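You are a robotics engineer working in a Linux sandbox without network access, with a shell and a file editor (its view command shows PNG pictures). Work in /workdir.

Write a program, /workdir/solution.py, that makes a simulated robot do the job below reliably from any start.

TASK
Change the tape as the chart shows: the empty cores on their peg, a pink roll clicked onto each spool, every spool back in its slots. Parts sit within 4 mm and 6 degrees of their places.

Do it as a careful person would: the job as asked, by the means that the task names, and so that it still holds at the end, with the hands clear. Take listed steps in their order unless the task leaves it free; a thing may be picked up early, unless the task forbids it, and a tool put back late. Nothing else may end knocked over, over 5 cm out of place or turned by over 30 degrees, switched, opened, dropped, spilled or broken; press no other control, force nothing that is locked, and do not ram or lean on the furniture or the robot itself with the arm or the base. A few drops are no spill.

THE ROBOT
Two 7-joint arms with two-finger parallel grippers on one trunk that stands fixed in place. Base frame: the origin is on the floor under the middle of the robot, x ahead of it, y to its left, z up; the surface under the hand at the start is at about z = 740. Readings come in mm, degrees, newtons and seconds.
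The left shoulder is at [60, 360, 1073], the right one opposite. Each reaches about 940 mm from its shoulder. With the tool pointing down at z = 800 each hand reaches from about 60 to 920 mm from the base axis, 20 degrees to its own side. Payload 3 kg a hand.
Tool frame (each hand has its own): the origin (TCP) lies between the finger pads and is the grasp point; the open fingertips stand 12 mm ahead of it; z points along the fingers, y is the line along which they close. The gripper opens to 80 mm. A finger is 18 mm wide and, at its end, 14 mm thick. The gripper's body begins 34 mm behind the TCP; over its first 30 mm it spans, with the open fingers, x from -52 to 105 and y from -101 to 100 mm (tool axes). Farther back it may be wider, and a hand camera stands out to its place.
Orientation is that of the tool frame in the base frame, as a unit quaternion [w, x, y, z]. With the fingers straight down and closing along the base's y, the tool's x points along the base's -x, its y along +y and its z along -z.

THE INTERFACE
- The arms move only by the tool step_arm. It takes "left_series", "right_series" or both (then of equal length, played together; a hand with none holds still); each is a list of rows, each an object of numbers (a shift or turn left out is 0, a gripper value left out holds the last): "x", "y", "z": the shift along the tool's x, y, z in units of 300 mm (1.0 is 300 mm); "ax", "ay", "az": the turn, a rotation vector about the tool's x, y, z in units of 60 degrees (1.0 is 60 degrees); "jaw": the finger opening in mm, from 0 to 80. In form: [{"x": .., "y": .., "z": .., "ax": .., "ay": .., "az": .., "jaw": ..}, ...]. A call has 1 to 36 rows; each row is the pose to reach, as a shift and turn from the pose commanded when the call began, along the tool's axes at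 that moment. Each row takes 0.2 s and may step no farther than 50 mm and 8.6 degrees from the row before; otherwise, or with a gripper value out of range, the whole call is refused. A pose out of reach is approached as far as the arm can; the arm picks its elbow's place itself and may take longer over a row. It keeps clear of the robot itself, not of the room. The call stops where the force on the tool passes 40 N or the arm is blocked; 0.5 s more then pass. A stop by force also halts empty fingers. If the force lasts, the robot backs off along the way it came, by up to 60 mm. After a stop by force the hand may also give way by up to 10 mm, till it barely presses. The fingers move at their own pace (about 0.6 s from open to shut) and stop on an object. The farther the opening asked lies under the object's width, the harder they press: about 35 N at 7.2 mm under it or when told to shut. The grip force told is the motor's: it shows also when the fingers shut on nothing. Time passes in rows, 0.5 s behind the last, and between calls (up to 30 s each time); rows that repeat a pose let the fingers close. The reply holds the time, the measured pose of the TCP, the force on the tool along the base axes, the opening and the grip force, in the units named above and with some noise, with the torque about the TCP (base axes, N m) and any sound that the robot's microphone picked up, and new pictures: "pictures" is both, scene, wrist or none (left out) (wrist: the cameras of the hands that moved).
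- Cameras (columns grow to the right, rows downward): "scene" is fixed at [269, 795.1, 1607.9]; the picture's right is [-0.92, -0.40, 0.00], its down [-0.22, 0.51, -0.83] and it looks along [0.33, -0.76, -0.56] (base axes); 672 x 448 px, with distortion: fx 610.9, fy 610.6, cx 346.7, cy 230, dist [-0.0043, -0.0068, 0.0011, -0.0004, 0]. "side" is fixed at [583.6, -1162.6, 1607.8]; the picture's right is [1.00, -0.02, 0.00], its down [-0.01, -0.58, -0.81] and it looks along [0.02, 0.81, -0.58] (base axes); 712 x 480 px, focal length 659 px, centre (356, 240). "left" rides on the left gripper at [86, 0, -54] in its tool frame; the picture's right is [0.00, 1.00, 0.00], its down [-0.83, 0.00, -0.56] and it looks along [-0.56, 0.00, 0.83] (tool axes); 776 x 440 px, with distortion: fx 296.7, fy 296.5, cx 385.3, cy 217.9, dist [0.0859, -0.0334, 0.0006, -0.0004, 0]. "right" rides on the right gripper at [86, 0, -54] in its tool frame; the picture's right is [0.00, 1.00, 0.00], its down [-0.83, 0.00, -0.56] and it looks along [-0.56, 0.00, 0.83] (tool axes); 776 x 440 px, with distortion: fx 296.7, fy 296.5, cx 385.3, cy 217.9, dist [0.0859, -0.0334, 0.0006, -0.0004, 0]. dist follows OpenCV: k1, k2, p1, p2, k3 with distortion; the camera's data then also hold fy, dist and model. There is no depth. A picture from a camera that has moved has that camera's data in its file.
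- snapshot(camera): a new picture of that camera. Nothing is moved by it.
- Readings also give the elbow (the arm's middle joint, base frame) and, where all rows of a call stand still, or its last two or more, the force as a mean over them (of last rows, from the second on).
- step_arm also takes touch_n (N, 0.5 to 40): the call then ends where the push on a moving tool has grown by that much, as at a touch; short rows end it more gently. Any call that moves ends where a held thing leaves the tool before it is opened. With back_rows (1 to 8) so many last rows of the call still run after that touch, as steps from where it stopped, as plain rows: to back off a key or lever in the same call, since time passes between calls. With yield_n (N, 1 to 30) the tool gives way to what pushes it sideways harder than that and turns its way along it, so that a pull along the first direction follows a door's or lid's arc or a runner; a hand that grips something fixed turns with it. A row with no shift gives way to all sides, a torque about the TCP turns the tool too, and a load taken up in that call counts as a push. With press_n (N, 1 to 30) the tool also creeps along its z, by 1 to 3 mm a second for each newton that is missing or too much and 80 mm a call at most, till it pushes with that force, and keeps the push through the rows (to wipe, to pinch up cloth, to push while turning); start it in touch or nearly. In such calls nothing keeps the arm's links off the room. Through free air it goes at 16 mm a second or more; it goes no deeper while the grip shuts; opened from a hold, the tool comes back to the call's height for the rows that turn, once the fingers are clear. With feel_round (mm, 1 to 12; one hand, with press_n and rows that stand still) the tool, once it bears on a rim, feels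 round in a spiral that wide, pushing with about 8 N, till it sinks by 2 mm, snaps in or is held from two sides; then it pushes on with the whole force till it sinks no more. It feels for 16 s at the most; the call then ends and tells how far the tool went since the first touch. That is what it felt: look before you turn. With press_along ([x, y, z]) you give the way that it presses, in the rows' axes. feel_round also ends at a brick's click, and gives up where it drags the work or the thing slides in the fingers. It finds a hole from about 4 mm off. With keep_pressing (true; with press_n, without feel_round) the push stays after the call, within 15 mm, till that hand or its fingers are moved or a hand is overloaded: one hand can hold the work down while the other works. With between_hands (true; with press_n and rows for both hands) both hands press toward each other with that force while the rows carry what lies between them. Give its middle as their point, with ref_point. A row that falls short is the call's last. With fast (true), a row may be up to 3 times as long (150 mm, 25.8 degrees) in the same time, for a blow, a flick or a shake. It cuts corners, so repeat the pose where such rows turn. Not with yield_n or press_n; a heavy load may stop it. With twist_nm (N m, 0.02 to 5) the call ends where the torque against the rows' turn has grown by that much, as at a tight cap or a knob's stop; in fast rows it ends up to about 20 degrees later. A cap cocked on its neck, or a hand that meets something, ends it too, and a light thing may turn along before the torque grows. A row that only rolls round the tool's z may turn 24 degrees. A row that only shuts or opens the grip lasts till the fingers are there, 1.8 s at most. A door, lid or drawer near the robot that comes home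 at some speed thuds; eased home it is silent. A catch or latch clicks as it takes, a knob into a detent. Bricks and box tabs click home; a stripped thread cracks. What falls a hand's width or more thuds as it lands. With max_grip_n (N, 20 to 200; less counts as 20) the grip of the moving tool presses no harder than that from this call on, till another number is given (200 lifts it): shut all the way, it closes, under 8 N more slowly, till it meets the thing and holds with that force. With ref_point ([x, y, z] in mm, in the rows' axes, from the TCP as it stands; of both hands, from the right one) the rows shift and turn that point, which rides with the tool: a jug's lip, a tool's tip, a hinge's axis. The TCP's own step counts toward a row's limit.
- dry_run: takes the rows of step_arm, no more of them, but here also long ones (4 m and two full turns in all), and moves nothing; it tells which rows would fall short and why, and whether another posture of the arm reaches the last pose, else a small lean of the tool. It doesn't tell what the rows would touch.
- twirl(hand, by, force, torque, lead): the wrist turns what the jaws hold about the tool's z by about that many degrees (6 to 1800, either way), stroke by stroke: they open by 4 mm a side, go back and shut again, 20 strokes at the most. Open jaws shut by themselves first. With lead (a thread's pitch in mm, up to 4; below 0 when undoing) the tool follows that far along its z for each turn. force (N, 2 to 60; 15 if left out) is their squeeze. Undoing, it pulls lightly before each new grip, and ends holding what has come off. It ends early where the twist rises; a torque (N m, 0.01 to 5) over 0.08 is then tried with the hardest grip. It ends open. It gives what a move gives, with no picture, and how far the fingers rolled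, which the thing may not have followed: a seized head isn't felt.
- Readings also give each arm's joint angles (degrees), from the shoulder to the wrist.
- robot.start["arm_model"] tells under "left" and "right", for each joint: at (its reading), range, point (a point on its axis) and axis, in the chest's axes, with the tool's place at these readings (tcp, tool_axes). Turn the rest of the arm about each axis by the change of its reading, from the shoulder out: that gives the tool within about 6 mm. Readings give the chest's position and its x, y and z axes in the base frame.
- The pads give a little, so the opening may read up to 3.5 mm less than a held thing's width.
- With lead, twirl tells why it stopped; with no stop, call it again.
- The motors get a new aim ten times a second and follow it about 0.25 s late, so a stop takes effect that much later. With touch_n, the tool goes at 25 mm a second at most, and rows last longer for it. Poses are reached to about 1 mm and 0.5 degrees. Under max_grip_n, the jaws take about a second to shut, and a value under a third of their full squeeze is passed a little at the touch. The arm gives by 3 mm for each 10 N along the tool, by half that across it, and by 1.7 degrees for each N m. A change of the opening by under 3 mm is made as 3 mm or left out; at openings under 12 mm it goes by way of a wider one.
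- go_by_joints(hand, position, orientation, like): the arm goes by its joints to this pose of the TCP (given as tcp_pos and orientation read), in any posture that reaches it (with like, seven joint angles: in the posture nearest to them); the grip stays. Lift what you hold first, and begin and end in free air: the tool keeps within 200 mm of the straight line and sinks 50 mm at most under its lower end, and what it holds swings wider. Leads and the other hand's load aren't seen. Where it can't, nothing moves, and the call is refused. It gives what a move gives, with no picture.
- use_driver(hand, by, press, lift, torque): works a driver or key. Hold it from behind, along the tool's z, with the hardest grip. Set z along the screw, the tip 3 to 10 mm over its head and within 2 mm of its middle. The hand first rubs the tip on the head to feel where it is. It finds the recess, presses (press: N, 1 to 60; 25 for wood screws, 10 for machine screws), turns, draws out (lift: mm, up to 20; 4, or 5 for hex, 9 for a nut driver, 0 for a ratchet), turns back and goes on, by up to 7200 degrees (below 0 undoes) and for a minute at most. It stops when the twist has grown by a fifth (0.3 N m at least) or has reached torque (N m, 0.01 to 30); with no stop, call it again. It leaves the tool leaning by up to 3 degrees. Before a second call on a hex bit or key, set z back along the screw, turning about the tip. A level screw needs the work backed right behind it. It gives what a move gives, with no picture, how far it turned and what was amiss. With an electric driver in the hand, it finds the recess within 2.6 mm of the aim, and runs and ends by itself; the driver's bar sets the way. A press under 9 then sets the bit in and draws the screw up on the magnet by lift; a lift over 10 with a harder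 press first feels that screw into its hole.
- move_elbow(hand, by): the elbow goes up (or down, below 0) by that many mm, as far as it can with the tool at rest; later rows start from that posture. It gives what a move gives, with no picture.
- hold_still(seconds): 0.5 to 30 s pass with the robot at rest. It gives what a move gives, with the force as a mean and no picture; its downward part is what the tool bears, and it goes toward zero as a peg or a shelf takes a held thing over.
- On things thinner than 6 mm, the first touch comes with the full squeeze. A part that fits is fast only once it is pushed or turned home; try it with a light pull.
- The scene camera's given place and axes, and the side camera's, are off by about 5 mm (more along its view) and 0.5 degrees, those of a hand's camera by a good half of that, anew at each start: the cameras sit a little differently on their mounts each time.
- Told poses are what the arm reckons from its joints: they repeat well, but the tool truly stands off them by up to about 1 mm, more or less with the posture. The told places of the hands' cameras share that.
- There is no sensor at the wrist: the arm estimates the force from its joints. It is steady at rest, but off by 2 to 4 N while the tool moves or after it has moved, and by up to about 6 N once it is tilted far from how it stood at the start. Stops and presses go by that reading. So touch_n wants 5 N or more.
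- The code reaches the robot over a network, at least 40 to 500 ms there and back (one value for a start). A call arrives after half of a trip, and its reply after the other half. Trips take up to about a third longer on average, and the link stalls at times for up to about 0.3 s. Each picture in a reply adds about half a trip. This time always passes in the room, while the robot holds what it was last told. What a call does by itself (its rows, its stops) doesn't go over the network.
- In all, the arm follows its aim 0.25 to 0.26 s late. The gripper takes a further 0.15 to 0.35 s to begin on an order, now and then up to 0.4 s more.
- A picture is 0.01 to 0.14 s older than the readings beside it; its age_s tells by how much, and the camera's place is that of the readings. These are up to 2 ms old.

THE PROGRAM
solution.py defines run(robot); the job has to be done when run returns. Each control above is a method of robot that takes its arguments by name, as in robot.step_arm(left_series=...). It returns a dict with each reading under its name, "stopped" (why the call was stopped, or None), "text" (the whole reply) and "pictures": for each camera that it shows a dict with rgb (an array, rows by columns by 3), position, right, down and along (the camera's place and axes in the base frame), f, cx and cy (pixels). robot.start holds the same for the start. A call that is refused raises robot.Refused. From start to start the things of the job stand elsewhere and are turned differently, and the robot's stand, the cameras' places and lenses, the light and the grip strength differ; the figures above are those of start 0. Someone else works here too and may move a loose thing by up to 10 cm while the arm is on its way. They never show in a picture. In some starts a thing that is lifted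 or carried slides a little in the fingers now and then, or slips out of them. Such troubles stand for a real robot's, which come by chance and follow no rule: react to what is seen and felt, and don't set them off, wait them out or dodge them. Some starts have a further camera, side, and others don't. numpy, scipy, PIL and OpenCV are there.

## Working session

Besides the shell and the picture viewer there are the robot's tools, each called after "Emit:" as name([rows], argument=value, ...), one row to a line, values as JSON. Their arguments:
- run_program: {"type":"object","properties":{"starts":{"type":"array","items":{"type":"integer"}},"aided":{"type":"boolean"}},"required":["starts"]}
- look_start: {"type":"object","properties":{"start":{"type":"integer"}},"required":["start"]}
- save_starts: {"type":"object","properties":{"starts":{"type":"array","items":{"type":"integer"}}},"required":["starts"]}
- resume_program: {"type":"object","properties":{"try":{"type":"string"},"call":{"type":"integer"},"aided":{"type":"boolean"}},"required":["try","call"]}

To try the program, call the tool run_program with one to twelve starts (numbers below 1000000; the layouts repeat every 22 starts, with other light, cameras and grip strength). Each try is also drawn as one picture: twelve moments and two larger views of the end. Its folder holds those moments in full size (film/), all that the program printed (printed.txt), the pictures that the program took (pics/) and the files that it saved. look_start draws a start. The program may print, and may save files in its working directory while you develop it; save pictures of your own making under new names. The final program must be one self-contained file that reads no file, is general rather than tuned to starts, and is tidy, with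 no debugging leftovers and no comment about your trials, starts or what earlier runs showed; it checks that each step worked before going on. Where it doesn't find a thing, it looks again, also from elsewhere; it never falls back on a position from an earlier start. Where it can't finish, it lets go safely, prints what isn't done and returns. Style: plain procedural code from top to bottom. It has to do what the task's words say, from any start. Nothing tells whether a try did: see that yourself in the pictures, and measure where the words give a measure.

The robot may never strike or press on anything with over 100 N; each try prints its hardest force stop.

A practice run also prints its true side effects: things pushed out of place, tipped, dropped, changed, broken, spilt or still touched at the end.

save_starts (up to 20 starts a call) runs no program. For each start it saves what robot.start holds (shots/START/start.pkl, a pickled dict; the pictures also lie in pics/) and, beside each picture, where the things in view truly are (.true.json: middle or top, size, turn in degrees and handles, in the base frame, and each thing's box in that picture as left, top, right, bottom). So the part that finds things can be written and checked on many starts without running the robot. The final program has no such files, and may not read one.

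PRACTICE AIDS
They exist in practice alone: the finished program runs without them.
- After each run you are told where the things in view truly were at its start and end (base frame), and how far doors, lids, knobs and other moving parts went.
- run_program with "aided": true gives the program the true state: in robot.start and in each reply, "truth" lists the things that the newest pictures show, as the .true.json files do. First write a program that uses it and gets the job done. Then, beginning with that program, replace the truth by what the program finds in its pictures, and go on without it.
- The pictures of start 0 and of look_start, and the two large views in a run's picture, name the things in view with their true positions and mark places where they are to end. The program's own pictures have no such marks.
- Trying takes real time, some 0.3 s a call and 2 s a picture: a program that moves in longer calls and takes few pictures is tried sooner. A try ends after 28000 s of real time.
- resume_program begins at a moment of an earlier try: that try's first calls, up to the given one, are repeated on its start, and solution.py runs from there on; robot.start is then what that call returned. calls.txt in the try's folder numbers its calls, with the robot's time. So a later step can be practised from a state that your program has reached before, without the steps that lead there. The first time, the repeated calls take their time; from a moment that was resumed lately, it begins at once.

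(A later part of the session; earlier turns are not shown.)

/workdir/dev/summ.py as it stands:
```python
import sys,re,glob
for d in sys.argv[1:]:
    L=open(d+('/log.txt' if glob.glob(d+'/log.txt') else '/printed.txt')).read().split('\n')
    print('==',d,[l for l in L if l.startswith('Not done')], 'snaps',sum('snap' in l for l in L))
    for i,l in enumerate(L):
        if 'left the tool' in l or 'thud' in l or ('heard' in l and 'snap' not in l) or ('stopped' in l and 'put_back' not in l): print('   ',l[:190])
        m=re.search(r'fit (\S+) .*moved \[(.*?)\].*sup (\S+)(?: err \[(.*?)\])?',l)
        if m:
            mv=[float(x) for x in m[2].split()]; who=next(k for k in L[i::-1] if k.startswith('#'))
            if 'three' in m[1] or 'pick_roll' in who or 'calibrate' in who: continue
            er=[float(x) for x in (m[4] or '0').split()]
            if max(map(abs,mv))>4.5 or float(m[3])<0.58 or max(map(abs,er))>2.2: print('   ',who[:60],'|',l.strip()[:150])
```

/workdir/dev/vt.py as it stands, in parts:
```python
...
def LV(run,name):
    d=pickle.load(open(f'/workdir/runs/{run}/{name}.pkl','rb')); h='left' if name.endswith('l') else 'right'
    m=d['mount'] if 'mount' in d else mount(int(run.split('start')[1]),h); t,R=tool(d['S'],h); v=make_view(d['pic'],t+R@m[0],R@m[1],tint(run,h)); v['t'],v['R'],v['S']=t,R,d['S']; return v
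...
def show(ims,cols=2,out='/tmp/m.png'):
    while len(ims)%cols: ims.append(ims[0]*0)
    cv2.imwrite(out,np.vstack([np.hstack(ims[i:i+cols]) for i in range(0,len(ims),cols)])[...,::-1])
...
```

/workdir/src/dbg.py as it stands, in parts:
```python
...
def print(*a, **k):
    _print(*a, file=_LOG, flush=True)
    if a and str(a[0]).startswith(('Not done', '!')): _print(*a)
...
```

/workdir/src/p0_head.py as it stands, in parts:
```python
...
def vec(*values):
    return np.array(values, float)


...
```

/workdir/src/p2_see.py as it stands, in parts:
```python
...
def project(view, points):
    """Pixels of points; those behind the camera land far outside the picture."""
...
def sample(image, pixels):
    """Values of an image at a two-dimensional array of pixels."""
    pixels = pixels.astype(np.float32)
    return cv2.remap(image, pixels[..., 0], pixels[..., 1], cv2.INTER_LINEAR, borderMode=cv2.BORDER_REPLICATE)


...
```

Emit:
run_program(starts=[6,7,11,12,13,14,15,16], aided=true)

```text
start 6: the program ran to its end; ended at 408 s after 280 calls; force stops 0; side effects: none; picture: runs/017_start6/film.png
truly, at the start (base frame, mm): tape spool middle [708.0, 78.0, 825.0], turned 155.0 degrees; empty core middle [708.0, 78.0, 824.0], turned 108.0 degrees; tape spool middle [708.0, 0.0, 825.0], turned 155.0 degrees; empty core middle [708.0, 0.0, 824.0], turned 108.0 degrees; tape spool middle [708.0, -78.0, 825.0], turned 156.0 degrees; empty core middle [708.0, -78.0, 824.0], turned 108.0 degrees; pink tape roll middle [599.0, -308.0, 752.0], turned 122.0 degrees; pink tape roll middle [787.0, -214.0, 752.0], turned -84.0 degrees; pink tape roll middle [775.0, -351.0, 752.0], turned -95.0 degrees; wide tape dispenser middle [676.0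, 61.0, 797.0], turned -90.0 degrees; coupler ring middle [656.0, 360.0, 748.0], turned -90.0 degrees
truly, at the end (base frame, mm): tape spool middle [707.0, 77.0, 825.0], turned 0.0 degrees; empty core middle [675.0, 192.0, 814.0], turned 92.0 degrees; tape spool middle [708.0, -1.0, 825.0], turned 0.0 degrees; empty core middle [677.0, 198.0, 790.0], turned 88.0 degrees; tape spool middle [707.0, -79.0, 825.0], turned 0.0 degrees; empty core middle [677.0, 195.0, 766.0], turned 91.0 degrees; pink tape roll middle [708.0, -1.0, 825.0], turned 0.0 degrees; pink tape roll middle [707.0, 77.0, 825.0], turned 180.0 degrees; pink tape roll middle [707.0, -79.0, 825.0], turned 180.0 degrees; coupler ring middle [656.0, 360.0, 748.0], turned -90.0 degrees; gold icing tip middle [756.0, 375.0, 767.0], turned -90.0 degrees; silver icing tip middle [756.0, 425.0, 767.0], turned -90.0 degrees; wide tape dispenser middle [676.0, 62.0, 797.0], turned -90.0 degrees; nozzle stand middle [756.0, 425.0, 751.0], turned -90.0 degrees; black icing tip middle [756.0, 475.0, 767.0], turned -90.0 degrees; coupler ring middle [656.0, 480.0, 748.0], turned -90.0 degrees

start 7: the program ran to its end; ended at 367 s after 258 calls; force stops 0; side effects: none; picture: runs/017_start7/film.png
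truly, at the start (base frame, mm): tape spool middle [708.0, 78.0, 825.0], turned 155.0 degrees; empty core middle [708.0, 78.0, 824.0], turned 108.0 degrees; tape spool middle [708.0, 0.0, 825.0], turned 155.0 degrees; empty core middle [708.0, 0.0, 824.0], turned 108.0 degrees; tape spool middle [708.0, -78.0, 825.0], turned 156.0 degrees; empty core middle [708.0, -78.0, 824.0], turned 108.0 degrees; pink tape roll middle [582.0, -215.0, 752.0], turned -91.0 degrees; pink tape roll middle [828.0, -288.0, 752.0], turned -85.0 degrees; pink tape roll middle [650.0, -360.0, 752.0], turned 73.0 degrees; wide tape dispenser middle [676.0, 61.0, 797.0], turned -90.0 degrees; coupler ring middle [656.0, 360.0, 748.0], turned -90.0 degrees; gold icing tip middle [756.0, 375.0, 767.0], turned -90.0 degrees; coupler ring middle [656.0, 420.0, 748.0], turned -90.0 degrees; bucket lid middle [753.0, -706.0, 1038.0], turned 0.0 degrees; silver icing tip middle [756.0, 425.0, 767.0], turned -90.0 degrees; coupler ring middle [656.0, 480.0, 748.0], turned -90.0 degrees
truly, at the end (base frame, mm): tape spool middle [708.0, 77.0, 825.0], turned 180.0 degrees; empty core middle [678.0, 195.0, 814.0], turned 88.0 degrees; tape spool middle [707.0, -1.0, 825.0], turned 0.0 degrees; empty core middle [676.0, 193.0, 790.0], turned 94.0 degrees; tape spool middle [708.0, -77.0, 825.0], turned 180.0 degrees; empty core middle [677.0, 198.0, 766.0], turned 85.0 degrees; pink tape roll middle [707.0, -1.0, 825.0], turned 180.0 degrees; pink tape roll middle [708.0, 77.0, 825.0], turned 180.0 degrees; pink tape roll middle [708.0, -77.0, 825.0], turned 0.0 degrees; coupler ring middle [656.0, 360.0, 748.0], turned -90.0 degrees; gold icing tip middle [756.0, 375.0, 767.0], turned -90.0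 degrees; coupler ring middle [656.0, 420.0, 748.0], turned -90.0 degrees; wide tape dispenser middle [676.0, 62.0, 797.0], turned -90.0 degrees; nozzle stand middle [756.0, 425.0, 751.0], turned -90.0 degrees; coupler ring middle [656.0, 480.0, 748.0], turned -90.0 degrees; tape chart middle [951.0, 85.0, 873.0], turned -90.0 degrees

start 11: the program ran to its end; ended at 446 s after 263 calls; force stops 0; side effects: none; picture: runs/017_start11/film.png
truly, at the start (base frame, mm): tape spool middle [708.0, 78.0, 825.0], turned 155.0 degrees; empty core middle [708.0, 78.0, 824.0], turned 108.0 degrees; tape spool middle [708.0, 0.0, 825.0], turned 155.0 degrees; empty core middle [708.0, 0.0, 824.0], turned 108.0 degrees; tape spool middle [708.0, -78.0, 825.0], turned 156.0 degrees; empty core middle [708.0, -78.0, 824.0], turned 108.0 degrees; pink tape roll middle [600.0, -210.0, 752.0], turned -95.0 degrees; pink tape roll middle [824.0, -223.0, 752.0], turned -89.0 degrees; pink tape roll middle [711.0, -357.0, 752.0], turned -76.0 degrees; coupler ring middle [656.0, 360.0, 748.0], turned -90.0 degrees; gold icing tip middle [756.0, 375.0, 767.0], turned -90.0 degrees; wide tape dispenser middle [676.0, 61.0, 797.0], turned -90.0 degrees; coupler ring middle [656.0, 420.0, 748.0], turned -90.0 degrees; silver icing tip middle [756.0, 425.0, 767.0], turned -90.0 degrees; nozzle stand middle [756.0, 425.0, 751.0], turned -90.0 degrees; coupler ring middle [656.0, 480.0, 748.0], turned -90.0 degrees
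truly, at the end (base frame, mm): tape spool middle [708.0, 77.0, 825.0], turned 0.0 degrees; empty core middle [677.0, 193.0, 814.0], turned 81.0 degrees; tape spool middle [708.0, -2.0, 825.0], turned 180.0 degrees; empty core middle [674.0, 197.0, 790.0], turned 85.0 degrees; tape spool middle [707.0, -79.0, 825.0], turned 0.0 degrees; empty core middle [677.0, 194.0, 766.0], turned 90.0 degrees; pink tape roll middle [707.0, -79.0, 825.0], turned 180.0 degrees; pink tape roll middle [708.0, 77.0, 825.0], turned 180.0 degrees; pink tape roll middle [708.0, -2.0, 825.0], turned 180.0 degrees; coupler ring middle [656.0, 360.0, 748.0], turned -90.0 degrees; gold icing tip middle [756.0, 375.0, 767.0], turned -90.0 degrees; coupler ring middle [656.0, 420.0, 748.0], turned -90.0 degrees; silver icing tip middle [756.0, 425.0, 767.0], turned -90.0 degrees; wide tape dispenser middle [676.0, 62.0, 797.0], turned -90.0 degrees; nozzle stand middle [756.0, 425.0, 751.0], turned -90.0 degrees; coupler ring middle [656.0, 480.0, 748.0], turned -90.0 degrees

start 12: the program ran to its end; ended at 576 s after 319 calls; force stops 0; side effects: td hub0 is still touched; td new0 is still touched; picture: runs/017_start12/film.png
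truly, at the start (base frame, mm): tape spool middle [708.0, 78.0, 825.0], turned 155.0 degrees; empty core middle [708.0, 78.0, 824.0], turned 108.0 degrees; tape spool middle [708.0, 0.0, 825.0], turned 155.0 degrees; empty core middle [708.0, 0.0, 824.0], turned 108.0 degrees; tape spool middle [708.0, -78.0, 825.0], turned 156.0 degrees; empty core middle [708.0, -78.0, 824.0], turned 108.0 degrees; pink tape roll middle [619.0, -221.0, 752.0], turned -174.0 degrees; pink tape roll middle [757.0, -233.0, 752.0], turned -90.0 degrees; pink tape roll middle [605.0, -365.0, 752.0], turned 30.0 degrees; wide tape dispenser middle [676.0, 61.0, 797.0], turned -90.0 degrees; coupler ring middle [656.0, 360.0, 748.0], turned -90.0 degrees; coupler ring middle [656.0, 420.0, 748.0], turned -90.0 degrees; gold icing tip middle [756.0, 375.0, 767.0], turned -90.0 degrees; silver icing tip middle [756.0, 425.0, 767.0], turned -90.0 degrees; coupler ring middle [656.0, 480.0, 748.0], turned -90.0 degrees; nozzle stand middle [756.0, 425.0, 751.0], turned -90.0 degrees
truly, at the end (base frame, mm): tape spool middle [705.0, 73.0, 889.0], turned -76.0 degrees; empty core middle [676.0, 193.0, 814.0], turned 88.0 degrees; tape spool middle [709.0, -2.0, 825.0], turned 180.0 degrees; empty core middle [679.0, 195.0, 790.0], turned 87.0 degrees; tape spool middle [709.0, -77.0, 825.0], turned 179.0 degrees; empty core middle [675.0, 198.0, 766.0], turned 91.0 degrees; pink tape roll middle [705.0, 73.0, 889.0], turned 167.0 degrees; pink tape roll middle [709.0, -2.0, 825.0], turned 180.0 degrees; pink tape roll middle [709.0, -77.0, 825.0], turned -1.0 degrees; wide tape dispenser middle [676.0, 61.0, 797.0], turned -90.0 degrees; coupler ring middle [656.0, 360.0, 748.0],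 turned -90.0 degrees; gold icing tip middle [756.0, 375.0, 767.0], turned -90.0 degrees; tape chart middle [926.0, -108.0, 873.0], turned -91.0 degrees; coupler ring middle [656.0, 420.0, 748.0], turned -90.0 degrees; silver icing tip middle [756.0, 425.0, 767.0], turned -90.0 degrees; nozzle stand middle [756.0, 425.0, 751.0], turned -90.0 degrees
Not done: the axle does not go into its slots

start 13: the program ran to its end; ended at 422 s after 268 calls; force stops 0; side effects: none; picture: runs/017_start13/film.png
truly, at the start (base frame, mm): tape spool middle [708.0, 78.0, 825.0], turned 155.0 degrees; empty core middle [708.0, 78.0, 824.0], turned 108.0 degrees; tape spool middle [708.0, 0.0, 825.0], turned 155.0 degrees; empty core middle [708.0, 0.0, 824.0], turned 108.0 degrees; tape spool middle [708.0, -78.0, 825.0], turned 156.0 degrees; empty core middle [708.0, -78.0, 824.0], turned 108.0 degrees; pink tape roll middle [603.0, -211.0, 752.0], turned -83.0 degrees; pink tape roll middle [768.0, -286.0, 752.0], turned 90.0 degrees; pink tape roll middle [619.0, -350.0, 752.0], turned -94.0 degrees; wide tape dispenser middle [676.0, 61.0, 797.0], turned -90.0 degrees; coupler ring middle [656.0, 360.0, 748.0], turned -90.0 degrees; gold icing tip middle [756.0, 375.0, 767.0], turned -90.0 degrees; coupler ring middle [656.0, 420.0, 748.0], turned -90.0 degrees; tape chart middle [927.0, 19.0, 873.0], turned -93.0 degrees; bucket lid middle [753.0, -706.0, 1038.0], turned 0.0 degrees
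truly, at the end (base frame, mm): tape spool middle [708.0, 77.0, 825.0], turned 180.0 degrees; empty core middle [677.0, 192.0, 814.0], turned 91.0 degrees; tape spool middle [707.0, -1.0, 825.0], turned 0.0 degrees; empty core middle [673.0, 195.0, 790.0], turned 101.0 degrees; tape spool middle [707.0, -79.0, 825.0], turned 0.0 degrees; empty core middle [677.0, 198.0, 766.0], turned 92.0 degrees; pink tape roll middle [707.0, -79.0, 825.0], turned 180.0 degrees; pink tape roll middle [708.0, 77.0, 825.0], turned 0.0 degrees; pink tape roll middle [707.0, -1.0, 825.0], turned 180.0 degrees; coupler ring middle [656.0, 360.0, 748.0], turned -90.0 degrees; gold icing tip middle [756.0, 375.0, 767.0], turned -90.0 degrees; coupler ring middle [656.0, 420.0, 748.0], turned -90.0 degrees; silver icing tip middle [756.0, 425.0, 767.0], turned -90.0 degrees; wide tape dispenser middle [676.0, 62.0, 797.0], turned -90.0 degrees; nozzle stand middle [756.0, 425.0, 751.0], turned -90.0 degrees; coupler ring middle [656.0, 480.0, 748.0], turned -90.0 degrees

start 14: the program ran to its end; ended at 488 s after 280 calls; force stops 0; side effects: none; picture: runs/017_start14/film.png
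truly, at the start (base frame, mm): tape spool middle [708.0, 78.0, 825.0], turned 155.0 degrees; empty core middle [708.0, 78.0, 824.0], turned 108.0 degrees; tape spool middle [708.0, 0.0, 825.0], turned 155.0 degrees; empty core middle [708.0, 0.0, 824.0], turned 108.0 degrees; tape spool middle [708.0, -78.0, 825.0], turned 156.0 degrees; empty core middle [708.0, -78.0, 824.0], turned 108.0 degrees; pink tape roll middle [644.0, -218.0, 752.0], turned -165.0 degrees; pink tape roll middle [837.0, -292.0, 752.0], turned 152.0 degrees; pink tape roll middle [687.0, -381.0, 752.0], turned -7.0 degrees; wide tape dispenser middle [676.0, 61.0, 797.0], turned -90.0 degrees; tape chart middle [927.0, 55.0, 873.0], turned -85.0 degrees; coupler ring middle [656.0, 360.0, 748.0], turned -90.0 degrees; gold icing tip middle [756.0, 375.0, 767.0], turned -90.0 degrees; coupler ring middle [656.0, 420.0, 748.0], turned -90.0 degrees; silver icing tip middle [756.0, 425.0, 767.0], turned -90.0 degrees; bucket lid middle [753.0, -706.0, 1038.0], turned 0.0 degrees
truly, at the end (base frame, mm): tape spool middle [708.0, 77.0, 825.0], turned 180.0 degrees; empty core middle [676.0, 192.0, 814.0], turned 91.0 degrees; tape spool middle [708.0, 1.0, 825.0], turned 179.0 degrees; empty core middle [674.0, 197.0, 790.0], turned 86.0 degrees; tape spool middle [707.0, -78.0, 825.0], turned 0.0 degrees; empty core middle [677.0, 198.0, 766.0], turned 81.0 degrees; pink tape roll middle [708.0, 1.0, 825.0], turned -1.0 degrees; pink tape roll middle [708.0, 77.0, 825.0], turned 0.0 degrees; pink tape roll middle [707.0, -78.0, 825.0], turned 0.0 degrees; coupler ring middle [656.0, 360.0, 748.0], turned -90.0 degrees; gold icing tip middle [756.0, 375.0, 767.0], turned -90.0 degrees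; coupler ring middle [656.0, 420.0, 748.0], turned -90.0 degrees; silver icing tip middle [756.0, 425.0, 767.0], turned -90.0 degrees; wide tape dispenser middle [676.0, 62.0, 797.0], turned -90.0 degrees; nozzle stand middle [756.0, 425.0, 751.0], turned -90.0 degrees; black icing tip middle [756.0, 475.0, 767.0], turned -90.0 degrees

start 15: the program ran to its end; ended at 455 s after 268 calls; force stops 0; side effects: none; picture: runs/017_start15/film.png
truly, at the start (base frame, mm): tape spool middle [708.0, 78.0, 825.0], turned 155.0 degrees; empty core middle [708.0, 78.0, 824.0], turned 108.0 degrees; tape spool middle [708.0, 0.0, 825.0], turned 155.0 degrees; empty core middle [708.0, 0.0, 824.0], turned 108.0 degrees; tape spool middle [708.0, -78.0, 825.0], turned 156.0 degrees; empty core middle [708.0, -78.0, 824.0], turned 108.0 degrees; pink tape roll middle [606.0, -216.0, 752.0], turned -90.0 degrees; pink tape roll middle [800.0, -219.0, 752.0], turned -94.0 degrees; pink tape roll middle [780.0, -345.0, 752.0], turned -1.0 degrees; wide tape dispenser middle [676.0, 61.0, 797.0], turned -90.0 degrees; coupler ring middle [656.0, 360.0, 748.0], turned -90.0 degrees; gold icing tip middle [756.0, 375.0, 767.0], turned -90.0 degrees; coupler ring middle [656.0, 420.0, 748.0], turned -90.0 degrees; tape chart middle [966.0, 115.0, 873.0], turned -92.0 degrees; silver icing tip middle [756.0, 425.0, 767.0], turned -90.0 degrees; nozzle stand middle [756.0, 425.0, 751.0], turned -90.0 degrees
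truly, at the end (base frame, mm): tape spool middle [707.0, 76.0, 825.0], turned 0.0 degrees; empty core middle [678.0, 193.0, 814.0], turned 87.0 degrees; tape spool middle [708.0, -1.0, 825.0], turned 180.0 degrees; empty core middle [677.0, 193.0, 790.0], turned 92.0 degrees; tape spool middle [708.0, -79.0, 825.0], turned 180.0 degrees; empty core middle [678.0, 194.0, 766.0], turned 78.0 degrees; pink tape roll middle [708.0, -1.0, 825.0], turned 180.0 degrees; pink tape roll middle [707.0, 76.0, 825.0], turned 180.0 degrees; pink tape roll middle [708.0, -79.0, 825.0], turned 180.0 degrees; coupler ring middle [656.0, 360.0, 748.0], turned -90.0 degrees; gold icing tip middle [756.0, 375.0, 767.0], turned -90.0 degrees; coupler ring middle [656.0, 420.0, 748.0], turned -90.0 degrees; silver icing tip middle [756.0, 425.0, 767.0], turned -90.0 degrees; wide tape dispenser middle [676.0, 62.0, 797.0], turned -90.0 degrees; nozzle stand middle [756.0, 425.0, 751.0], turned -90.0 degrees; coupler ring middle [656.0, 480.0, 748.0], turned -90.0 degrees

start 16: the program ran to its end; ended at 536 s after 284 calls; force stops 0; side effects: none; picture: runs/017_start16/film.png
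truly, at the start (base frame, mm): tape spool middle [708.0, 28.0, 825.0], turned 155.0 degrees; empty core middle [708.0, 28.0, 824.0], turned 108.0 degrees; tape spool middle [708.0, -50.0, 825.0], turned 155.0 degrees; empty core middle [708.0, -50.0, 824.0], turned 108.0 degrees; tape spool middle [708.0, -128.0, 825.0], turned 156.0 degrees; empty core middle [708.0, -128.0, 824.0], turned 108.0 degrees; pink tape roll middle [626.0, -275.0, 752.0], turned -91.0 degrees; pink tape roll middle [769.0, -280.0, 752.0], turned -80.0 degrees; pink tape roll middle [603.0, -414.0, 752.0], turned 154.0 degrees
truly, at the end (base frame, mm): tape spool middle [709.0, 28.0, 825.0], turned 179.0 degrees; empty core middle [674.0, 144.0, 814.0], turned 95.0 degrees; tape spool middle [708.0, -51.0, 825.0], turned 180.0 degrees; empty core middle [678.0, 143.0, 790.0], turned 98.0 degrees; tape spool middle [709.0, -128.0, 825.0], turned 180.0 degrees; empty core middle [678.0, 147.0, 766.0], turned 63.0 degrees; pink tape roll middle [708.0, -51.0, 825.0], turned 180.0 degrees; pink tape roll middle [709.0, 28.0, 825.0], turned 179.0 degrees; pink tape roll middle [709.0, -128.0, 825.0], turned 0.0 degrees; coupler ring middle [656.0, 310.0, 748.0], turned -90.0 degrees; gold icing tip middle [756.0, 325.0, 767.0], turned -90.0 degrees; coupler ring middle [656.0, 370.0, 748.0], turned -90.0 degrees; silver icing tip middle [756.0, 375.0, 767.0], turned -90.0 degrees; wide tape dispenser middle [676.0, 12.0, 797.0], turned -90.0 degrees; nozzle stand middle [756.0, 375.0, 751.0], turned -90.0 degrees; black icing tip middle [756.0, 425.0, 767.0], turned -90.0 degrees
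```

```bash
cd /workdir; python3 dev/summ.py runs/017* | grep -v "^ *raise\|run_path" | cut -c1-200; grep -n -A1 "put_back\|pass_to_right" runs/017_start12/log.txt | sed -n '/#24[0-9]/,$p' | head -50 | cut -c1-170
```

```text
== runs/017_start11 [] snaps 3
    #70 115 look v021_r press_home/look spool [650, -20, 1001] t | fit roll_shape [652.8 -23.  997.9] moved [ 2.9  7.9 -3.3] lean [-0.6  1.9] sup 0.44 err [ 2.8 10.  -2.1]
    #155 259 look v041_r press_home/look roll [650, -32, 1000] t | fit roll_shape [652.1 -23.  998.3] moved [ 2.2  7.9 -2.9] lean [-0.9  2.6] sup 0.43 err [ 2.1  9.  -1.7]
    #240 401 look v061_r press_home/look roll [650, -33, 1000] t | fit roll_shape [648.4 -21.2 999.5] moved [-1.5  9.8 -1.6] lean [-4.4 -4.5] sup 0.34 err [-1.6 11.8 -0.5]
    #240 401 look v061_r press_home/look roll [650, -33, 1000] t | fit roll_shape [650.7 -28.  999.4] moved [ 0.7  2.9 -1.8] lean [0.7 2.2] sup 0.53 err [ 0.7  5.  -0.6]
== runs/017_start12 ['Not done: the axle does not go into its slots'] snaps 3
    #10 20 look v005_r again/lift_out/look   | fit seated_shape [711.3 -77.8 824.8] moved [ 3.3 -0.1  0. ] lean [-0.  0.] sup 0.78 err [ 3.3  0.2 -0.2]
    #77 140 look v024_r press_home/look roll [650, -32, 998] t98 | fit roll_shape [653.  -24.2 995.9] moved [ 2.9  6.6 -3.9] lean [1.2 2.8] sup 0.43 err [ 3.   7.8 -2.1]
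    #161 296 look v044_r press_home/look roll [650, -32, 998] t1 | fit roll_shape [653.5 -23.1 995.5] moved [ 3.5  7.6 -4.3] lean [0.  4.3] sup 0.42 err [ 3.5  8.9 -2.5]
    #189 352 r lift_out/shift_by/move [709.1  79.4 905.3] F [1.4, -0.1, -0.9] w 0.0 q [25, 57, 16, 56, -14, 68, 40] ['stopped in row 4 (right hand): the held thing left the tool; the commanded p
    #196 363 r lift_out/shift_by/move [708.2  78.9 908.3] F [1.2, 0.3, -0.7] w 0.0 q [26, 57, 15, 56, -14, 69, 39] ['stopped in row 5 (right hand): the held thing left the tool; the commanded po
    #199 367 look v050_r again/lift_out/look spool [709, 77, 825 | fit seated_shape [708.3  74.6 824.8] moved [ 0.2 -3.6 -0. ] lean [-0.  0.] sup 0.96 err [-0.7 -2.4 -0.2]
    #243 445 r pick_roll/shift_by/move [ 517.8 -235.4  846.2] F [1.3, 0.6, 0.1] w 0.0 q [-1, 13, 16, 142, -8, 26, -69] ['stopped in row 6 (right hand): the held thing left the tool; the commande
    #270 494 look v069_r press_home/look roll [649, -32, 998] t9 | fit roll_shape [652.4 -24.5 995.7] moved [ 2.4  6.3 -4.1] lean [1.5 3.1] sup 0.44 err [ 3.4  7.5 -2.3]
== runs/017_start13 [] snaps 3
    #77 122 look v024_r press_home/look roll [650, -32, 999] t97 | fit roll_shape [652.6 -24.8 996.4] moved [ 2.6  6.7 -3.8] lean [0.8 1.6] sup 0.41 err [ 2.6  7.2 -2.6]
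    #161 251 look v044_r press_home/look roll [650, -33, 999] t1 | fit roll_shape [653.8 -24.4 996.4] moved [ 3.8  7.1 -3.8] lean [-0.4  3.6] sup 0.40 err [ 3.8  8.6 -2.6]
    #245 380 look v064_r press_home/look roll [650, -32, 999] t9 | fit roll_shape [650.  -37.1 996.5] moved [-0.  -5.6 -3.7] lean [-1.1  3.7] sup 0.35 err [-0.  -5.1 -2.5]
== runs/017_start14 [] snaps 3
    #59 102 look v017_r slide_roll_on/roll_in_right/look   | fit roll_shape [ 650.9  -96.2 1000.3] moved [0.4 6.6 0.7] lean [0.5 0.1] sup 0.84 err [ 0.9 -0.2  0.3]
    #66 112 look v020_l roll_onto_spool/slide_roll_on/look spool | fit roll_behind_spool_shape [ 651.3  -30.3 1000.9] moved [0.3 5.6 0.5] lean [-0.1 -0.1] sup 0.87 err [ 0.3 -0.3  0.9]
    #139 237 r roll_onto_spool/slide_roll_on/move [ 619.5 -213.9  946.3] F [2.1, 0.5, -1.0] w 0.0 q [-14, 16, 25, 119, 15, 48, -73] ['stopped in row 4 (right hand): the held thing left the tool;
    #166 283 look v044_r press_home/look roll [651, -33, 999] t9 | fit roll_shape [655.8 -23.9 996.7] moved [ 4.9  7.3 -3.8] lean [0.6 1.2] sup 0.41 err [ 4.8  9.1 -2.3]
    #257 442 look v067_r press_home/look   | fit roll_shape [655.6 -23.5 996.4] moved [ 4.8  7.7 -4.1] lean [0.6 0.5] sup 0.39 err [ 4.6  9.5 -2.6]
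== runs/017_start15 [] snaps 3
    #70 117 look v021_r press_home/look spool [649, -21, 999] t8 | fit roll_shape [652.5 -21.3 993.7] moved [ 3.2  9.8 -5.5] lean [0.3 0.7] sup 0.38 err [ 3.5 12.7 -4.3]
    #154 257 look v041_r press_home/look roll [649, -34, 997] t1 | fit roll_shape [652.  -24.1 994.2] moved [ 2.7  7.  -5. ] lean [0.4 4.1] sup 0.40 err [ 3.   9.9 -2.8]
    #182 309 r lift_out/shift_by/move [706.9  80.1 921.3] F [-0.7, -0.3, 0.9] w 0.0 q [26, 56, 16, 55, -14, 70, 39] ['stopped in row 6 (right hand): the held thing left the tool; the commanded p
    #245 410 look v062_r press_home/look roll [649, -33, 998] t9 | fit roll_shape [650.8 -24.9 995.3] moved [ 1.5  6.2 -3.9] lean [0.5 2.4] sup 0.39 err [ 1.8  8.1 -2.7]
== runs/017_start16 [] snaps 3
    #59 113 look v017_r slide_roll_on/roll_in_right/look   | fit roll_shape [ 650.9 -148.7 1000.5] moved [0.5 6.  0.8] lean [0.2 0. ] sup 0.81 err [ 0.9 -0.7 -0.5]
    #66 124 look v020_l roll_onto_spool/slide_roll_on/look spool | fit roll_behind_spool_shape [ 651.3  -81.7 1000.8] moved [0.3 5.3 0.4] lean [-0.1  0.3] sup 0.79 err [ 0.3 -0.7  0.8]
    #70 131 look v021_r press_home/look spool [651, -71, 1000] t | fit roll_shape [652.6 -78.1 999.9] moved [ 1.9  4.5 -0.1] lean [ 1.1 -4.4] sup 0.50 err [ 1.6  1.9 -0.1]
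    #138 261 r pick_roll/shift_by/move [ 580.6 -274.6  879.5] F [-1.6, -0.6, -0.1] w 0.0 q [-2, 14, 11, 132, -4, 34, -77] ['heard: thud', 'stopped in row 7 (right hand): the held thing left the 
    #165 311 look v044_r press_home/look spool [651, -71, 1000]  | fit roll_shape [654.1 -76.7 995.2] moved [ 3.5  5.9 -4.7] lean [1.  3.6] sup 0.40 err [ 4.1  7.3 -3.8]
    #189 359 look v048_r again/lift_out/look   | fit seated_shape [712.6  26.9 825. ] moved [2.6 1.2 0. ] lean [0. 0.] sup 0.73 err [ 3.6 -1.1 -0. ]
    #193 367 r lift_out/shift_by/move [712.1  28.4 903.1] F [-0.2, 1.1, -0.2] w 0.0 q [22, 50, 13, 69, -11, 62, 36] ['stopped in row 4 (right hand): the held thing left the tool; the commanded p
    #256 477 look v065_r press_home/look spool [652, -71, 1000]  | fit roll_shape [656.2 -74.7 994.2] moved [ 5.6  7.8 -5.8] lean [0.1 0.4] sup 0.41 err [ 5.2  9.3 -4.8]
== runs/017_start6 [] snaps 3
    #70 99 look v021_r press_home/look roll [650, -32, 999] t98  | fit roll_shape [652.9 -25.3 997. ] moved [ 2.7  5.4 -3.3] lean [1.  3.6] sup 0.45 err [ 2.9  6.7 -2. ]
    #138 197 r pick_roll/shift_by/move [ 553.9 -306.8  817.4] F [-1.4, 1.4, -0.4] w 0.0 q [-10, 20, 14, 138, -12, 24, -76] ['stopped in row 4 (right hand): the held thing left the tool; the comm
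    #165 235 look v044_r press_home/look roll [651, -32, 999] t9 | fit roll_shape [650.9 -36.2 997.2] moved [ 0.7 -5.5 -3.1] lean [0.5 2.8] sup 0.36 err [-0.1 -4.2 -1.8]
    #194 280 r lift_out/shift_by/move [708.1  79.8 911.2] F [-0.9, 2.1, -0.6] w 0.0 q [27, 56, 13, 56, -12, 68, 39] ['stopped in row 5 (right hand): the held thing left the tool; the commanded p
    #257 366 look v065_r press_home/look roll [651, -32, 999] t9 | fit roll_shape [654.6 -22.6 996.7] moved [ 4.4  8.1 -3.6] lean [0.4 1.4] sup 0.35 err [ 3.6  9.4 -2.3]
== runs/017_start7 [] snaps 3
    #70 97 look v021_r press_home/look roll [650, -32, 998] t99  | fit roll_shape [653.4 -23.7 996.4] moved [ 3.6  6.6 -3.5] lean [2.  4.2] sup 0.44 err [ 3.4  8.3 -1.6]
    #154 215 look v041_r press_home/look roll [650, -33, 998] t1 | fit roll_shape [653.9 -23.5 996.1] moved [ 4.   6.8 -3.8] lean [1.4 4.3] sup 0.42 err [ 3.9  9.5 -1.9]
    #235 329 look v061_r press_home/look roll [650, -32, 998] t9 | fit roll_shape [653.2 -23.9 996.4] moved [ 3.3  6.4 -3.5] lean [0.6 2.3] sup 0.47 err [ 3.2  8.1 -1.6]
```

```bash
cd /workdir; sed -n '/^#271 /,/^#296 /p' runs/017_start12/log.txt | cut -c1-200; sed -n '/^#139 /,/^#143 /p' runs/017_start14/log.txt | cut -c1-260; grep -A12 "^#138 " runs/017_start16/log.txt | cut -c1-200
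```

```text
#271 496 r press_home/move [649.5 -67.6 998.4] F [7.2, -3.4, 3.3] w 78.5 q [-14, 33, 27, 110, 88, 74, -51] 
#272 500 r press_home/move [652.4 -36.2 997.7] F [5.9, -19.2, 2.6] w 78.5 q [-12, 34, 28, 108, 90, 70, -51] 
#273 501 r press_home/move [653.1 -34.4 997.2] F [6.4, -21.4, 4.0] w 78.5 q [-11, 34, 28, 108, 90, 70, -51] 
#274 502 r press_home/move [653.  -32.9 997.1] F [6.2, -23.9, 2.3] w 78.5 q [-11, 34, 28, 108, 90, 70, -51] 
#275 504 r press_home/move [653.6 -30.8 997.5] F [6.0, -24.9, 3.4] w 78.5 q [-11, 35, 28, 107, 90, 70, -51] ['heard: snap']
#276 506 r press_home/move [649.6 -89.8 998.2] F [7.0, -1.9, 3.0] w 78.5 q [-16, 32, 26, 110, 86, 76, -50] 
#277 509 r pass_to_right/move [ 649.6 -110.2 1110.6] F [2.5, -1.1, -0.2] w 49.6 q [-6, 10, 20, 107, 47, 60, -10] 
#278 511 r pass_to_right/move [ 650.5  -20.8 1109.8] F [1.3, 0.6, 0.3] w 49.6 q [17, 24, 16, 81, -7, 76, 34] 
#279 512 look v070_r pass_to_right/look spool [649, -20, 999] t90 | roll [649, -20, 999] t90 
      fit roll_shape [649.6 -19.4 999.3] moved [-0.5  0.4 -0.5] lean [-0.3 -0.3] sup 0.92 err [0.6 0.6 0.3]
#280 514 r pass_to_right/move [ 649.   -17.8 1039. ] F [2.6, -1.2, 0.7] w 49.6 q [17, 26, 16, 89, -7, 66, 34] 
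#281 516 r pass_to_right/grip [ 649.   -18.  1039.2] F [2.5, -1.4, 0.7] w 25.9 q [17, 26, 16, 89, -7, 66, 34] 
#282 518 l pass_to_right/grip [649.4  -4.1 999.6] F [-6.0, -0.2, -0.1] w 21.8 q [20, 32, -4, 106, 103, 80, -139] 
#283 520 l pass_to_right/shift_by/move [649.   30.6 999.4] F [-6.5, -2.0, 0.5] w 21.8 q [18, 30, -6, 108, 101, 83, -139] 
#284 522 l pass_to_right/move [649.2 251.1 999.1] F [-6.4, -1.0, -0.1] w 21.8 q [3, 31, -15, 110, 87, 102, -140] 
#285 524 r put_back/move [708.   75.2 949.9] F [0.5, -1.1, -0.3] w 25.9 q [26, 54, 14, 55, -12, 72, 38] 
#286 526 look v071_r put_back/loaded_spool_in_right/look spool [709, 74, 910] t90 | roll [709, 74, 910] t90 
      fit roll_shape [709.6  73.9 909.7] moved [ 0.9  0.  -0.2] lean [-0.6 -0.3] sup 0.88 err [ 0.6 -0.1 -0.3]
#287 528 r put_back/carry/move [707.3  76.4 930.2] F [0.5, 0.4, -0.7] w 25.9 q [26, 55, 14, 56, -12, 70, 38] 
#288 530 r put_back/carry/move [707.6  75.8 888. ] F [1.1, -1.2, 1.0] w 25.9 q [27, 57, 13, 58, -12, 66, 38] 
#289 533 r put_back/carry/move [707.3  75.9 880.7] F [0.5, -0.2, 0.3] w 25.9 q [27, 58, 13, 58, -12, 65, 38] ["stopped in row 6 (right hand): the force on the tool changed by as much as was asked; the
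#290 534 r put_back/carry/move [707.2  75.1 928.4] F [0.7, 0.3, -0.9] w 25.9 q [27, 54, 13, 57, -11, 70, 38] 
#291 536 look v072_r put_back/loaded_spool_in_right/look spool [708, 74, 889] t90 | roll [708, 74, 889] t90 
      fit roll_shape [708.1  74.  888.7] moved [ 0.9  0.3 -0.2] lean [-0.3 -0.2] sup 0.96 err [ 0.1 -0.  -0.3]
#292 538 r put_back/carry/move [708.3  74.2 929.2] F [0.6, 0.8, -1.3] w 25.9 q [27, 55, 13, 56, -11, 70, 38] 
#293 539 r put_back/carry/move [708.2  74.4 929.1] F [1.4, 0.1, -0.5] w 25.8 q [27, 55, 13, 56, -11, 70, 38] ["stopped in row 2 (right hand): the force on the tool changed by as much as was asked; the
#294 540 r put_back/carry/move [708.8  74.4 929.2] F [0.3, -0.2, 0.2] w 25.8 q [27, 55, 13, 56, -11, 71, 38] 
#295 542 look v073_r put_back/loaded_spool_in_right/look spool [709, 73, 889] t90 | roll [709, 73, 889] t90 
      fit roll_shape [709.7  73.5 888.8] moved [ 0.8  0.2 -0.2] lean [-0.2 -0.3] sup 0.96 err [ 0.7  0.5 -0.2]
#296 544 r put_back/carry/move [706.5  75.3 928.9] F [2.1, -0.2, -0.2] w 25.8 q [27, 54, 13, 57, -11, 70, 39] 
#139 237 r roll_onto_spool/slide_roll_on/move [ 619.5 -213.9  946.3] F [2.1, 0.5, -1.0] w 0.0 q [-14, 16, 25, 119, 15, 48, -73] ['stopped in row 4 (right hand): the held thing left the tool; the commanded pose is now the measured one']
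#140 238 r again/shift_by/move [ 619.4 -214.1  975.7] F [0.4, 0.9, 0.1] w 0.0 q [-14, 13, 25, 118, 16, 52, -72] 
#141 241 r pick_roll/find_rolls/move [ 568.5 -290.5 1000.4] F [1.3, 0.7, 0.9] w 36.1 q [-11, -1, 19, 131, 0, 50, 8] 
#142 242 look v036_r pick_roll/find_rolls/look roll [660, -239, 752] t0 
      fit roll_shape [ 661.4 -238.9  751.8] moved [-0.6 -0.9 -0.2] lean [-0.5 -0.1] sup 0.81 err [ 1.4  0.1 -0.2]
      fit roll_shape [ 839.1 -292.8  751.7] moved [ 1.1 -0.8 -0.3] lean [-0.3  0.1] sup 0.66 err [ 2.1 -0.8 -0.3]
#143 246 r roll_onto_spool/pick_roll/move [ 616.1 -238.6  872.4] F [0.7, 2.3, -2.0] w 36.1 q [-12, 22, 24, 123, -15, 38, -68] 
#138 261 r pick_roll/shift_by/move [ 580.6 -274.6  879.5] F [-1.6, -0.6, -0.1] w 0.0 q [-2, 14, 11, 132, -4, 34, -77] ['heard: thud', 'stopped in row 7 (right hand): the held thing left the tool; the 
#139 263 r again/shift_by/move [ 580.4 -275.1  909.2] F [-2.1, -1.3, -0.6] w 0.0 q [-2, 11, 11, 132, -3, 38, -78] 
#140 266 r pick_roll/find_rolls/move [ 565.3 -340.5 1000.4] F [-1.4, -0.7, -1.0] w 35.9 q [-3, -2, 5, 132, 0, 50, 3] 
#141 267 look v036_r pick_roll/find_rolls/look roll [625, -271, 752] t0 
      fit roll_shape [ 626.5 -273.6  751.2] moved [0.5 0.4 0.2] lean [-0.4  0.1] sup 0.82 err [ 1.5 -2.6 -0.8]
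      fit roll_shape [ 770.4 -284.8  751.2] moved [ 0.4 -0.8  0.2] lean [-0.2  0.1] sup 0.72 err [ 1.4 -4.8 -0.8]
#142 271 r roll_onto_spool/pick_roll/move [ 581.8 -273.   871. ] F [-3.0, -0.2, 0.5] w 35.9 q [-3, 16, 12, 131, -6, 34, -76] 
#143 272 look v037_r roll_onto_spool/pick_roll/look  
      fit roll_shape [ 625.8 -272.   751.9] moved [-0.2 -0.   0.9] lean [-0.4 -0.1] sup 0.99 err [ 0.8 -1.  -0.1]
      fit roll_shape [ 770.4 -282.9  752.2] moved [ 0.4 -0.9  1.2] lean [-0.6  0. ] sup 0.99 err [ 1.4 -2.9  0.2]
#144 275 r roll_onto_spool/pick_roll/move [ 580.7 -271.4  796.7] F [-1.0, -0.7, -0.2] w 35.9 q [-1, 26, 10, 131, -10, 24, -73] 
#145 276 look v038_r roll_onto_spool/pick_roll/look  
      fit roll_shape [ 625.7 -271.8  751.8] moved [-0.3  0.2  0.8] lean [-0.3 -0.1] sup 0.90 err [ 0.7 -0.8 -0.2]
```

```bash
cd /workdir; cat > dev/t7.py <<'E'
from vt import *
ims=[]
def rect(v,c,z,h=60,s=5):
    x,y=np.meshgrid(np.arange(-h-20,h,1/s),np.arange(-40,40,1/s),indexing='ij'); P=np.stack([c[0]+x,c[1]+y,0*x+z],-1)
    im=(255*(np.clip(sample(v['rgb'],project(v,P)),0,255)/255)**.8).astype(np.uint8).copy()
    for k in range(-h-20,h,10): im[int((k+h+20)*s),::4]=(0,0,255) if k else (255,0,0)
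    for k in range(-40,40,10): im[::4,int((k+40)*s)]=(0,0,255) if k else (255,0,0)
    return im
for run,name,y in (('017_start7','v005_r',-78),('017_start6','v005_r',-78),('017_start7','v023_r',-78),('017_start7','v024_r',-78)):
    v=LV(run,name); print(v['position']); ims.append(rect(v,vec(708,y,0),836))
show(ims,4)
E
cd dev; python3 t7.py
```

```text
[ 616.45  -76.76 1005.15]
[621.62 -80.62 995.63]
[ 616.49  -77.19 1009.91]
[ 615.2   -76.48 1011.11]
```

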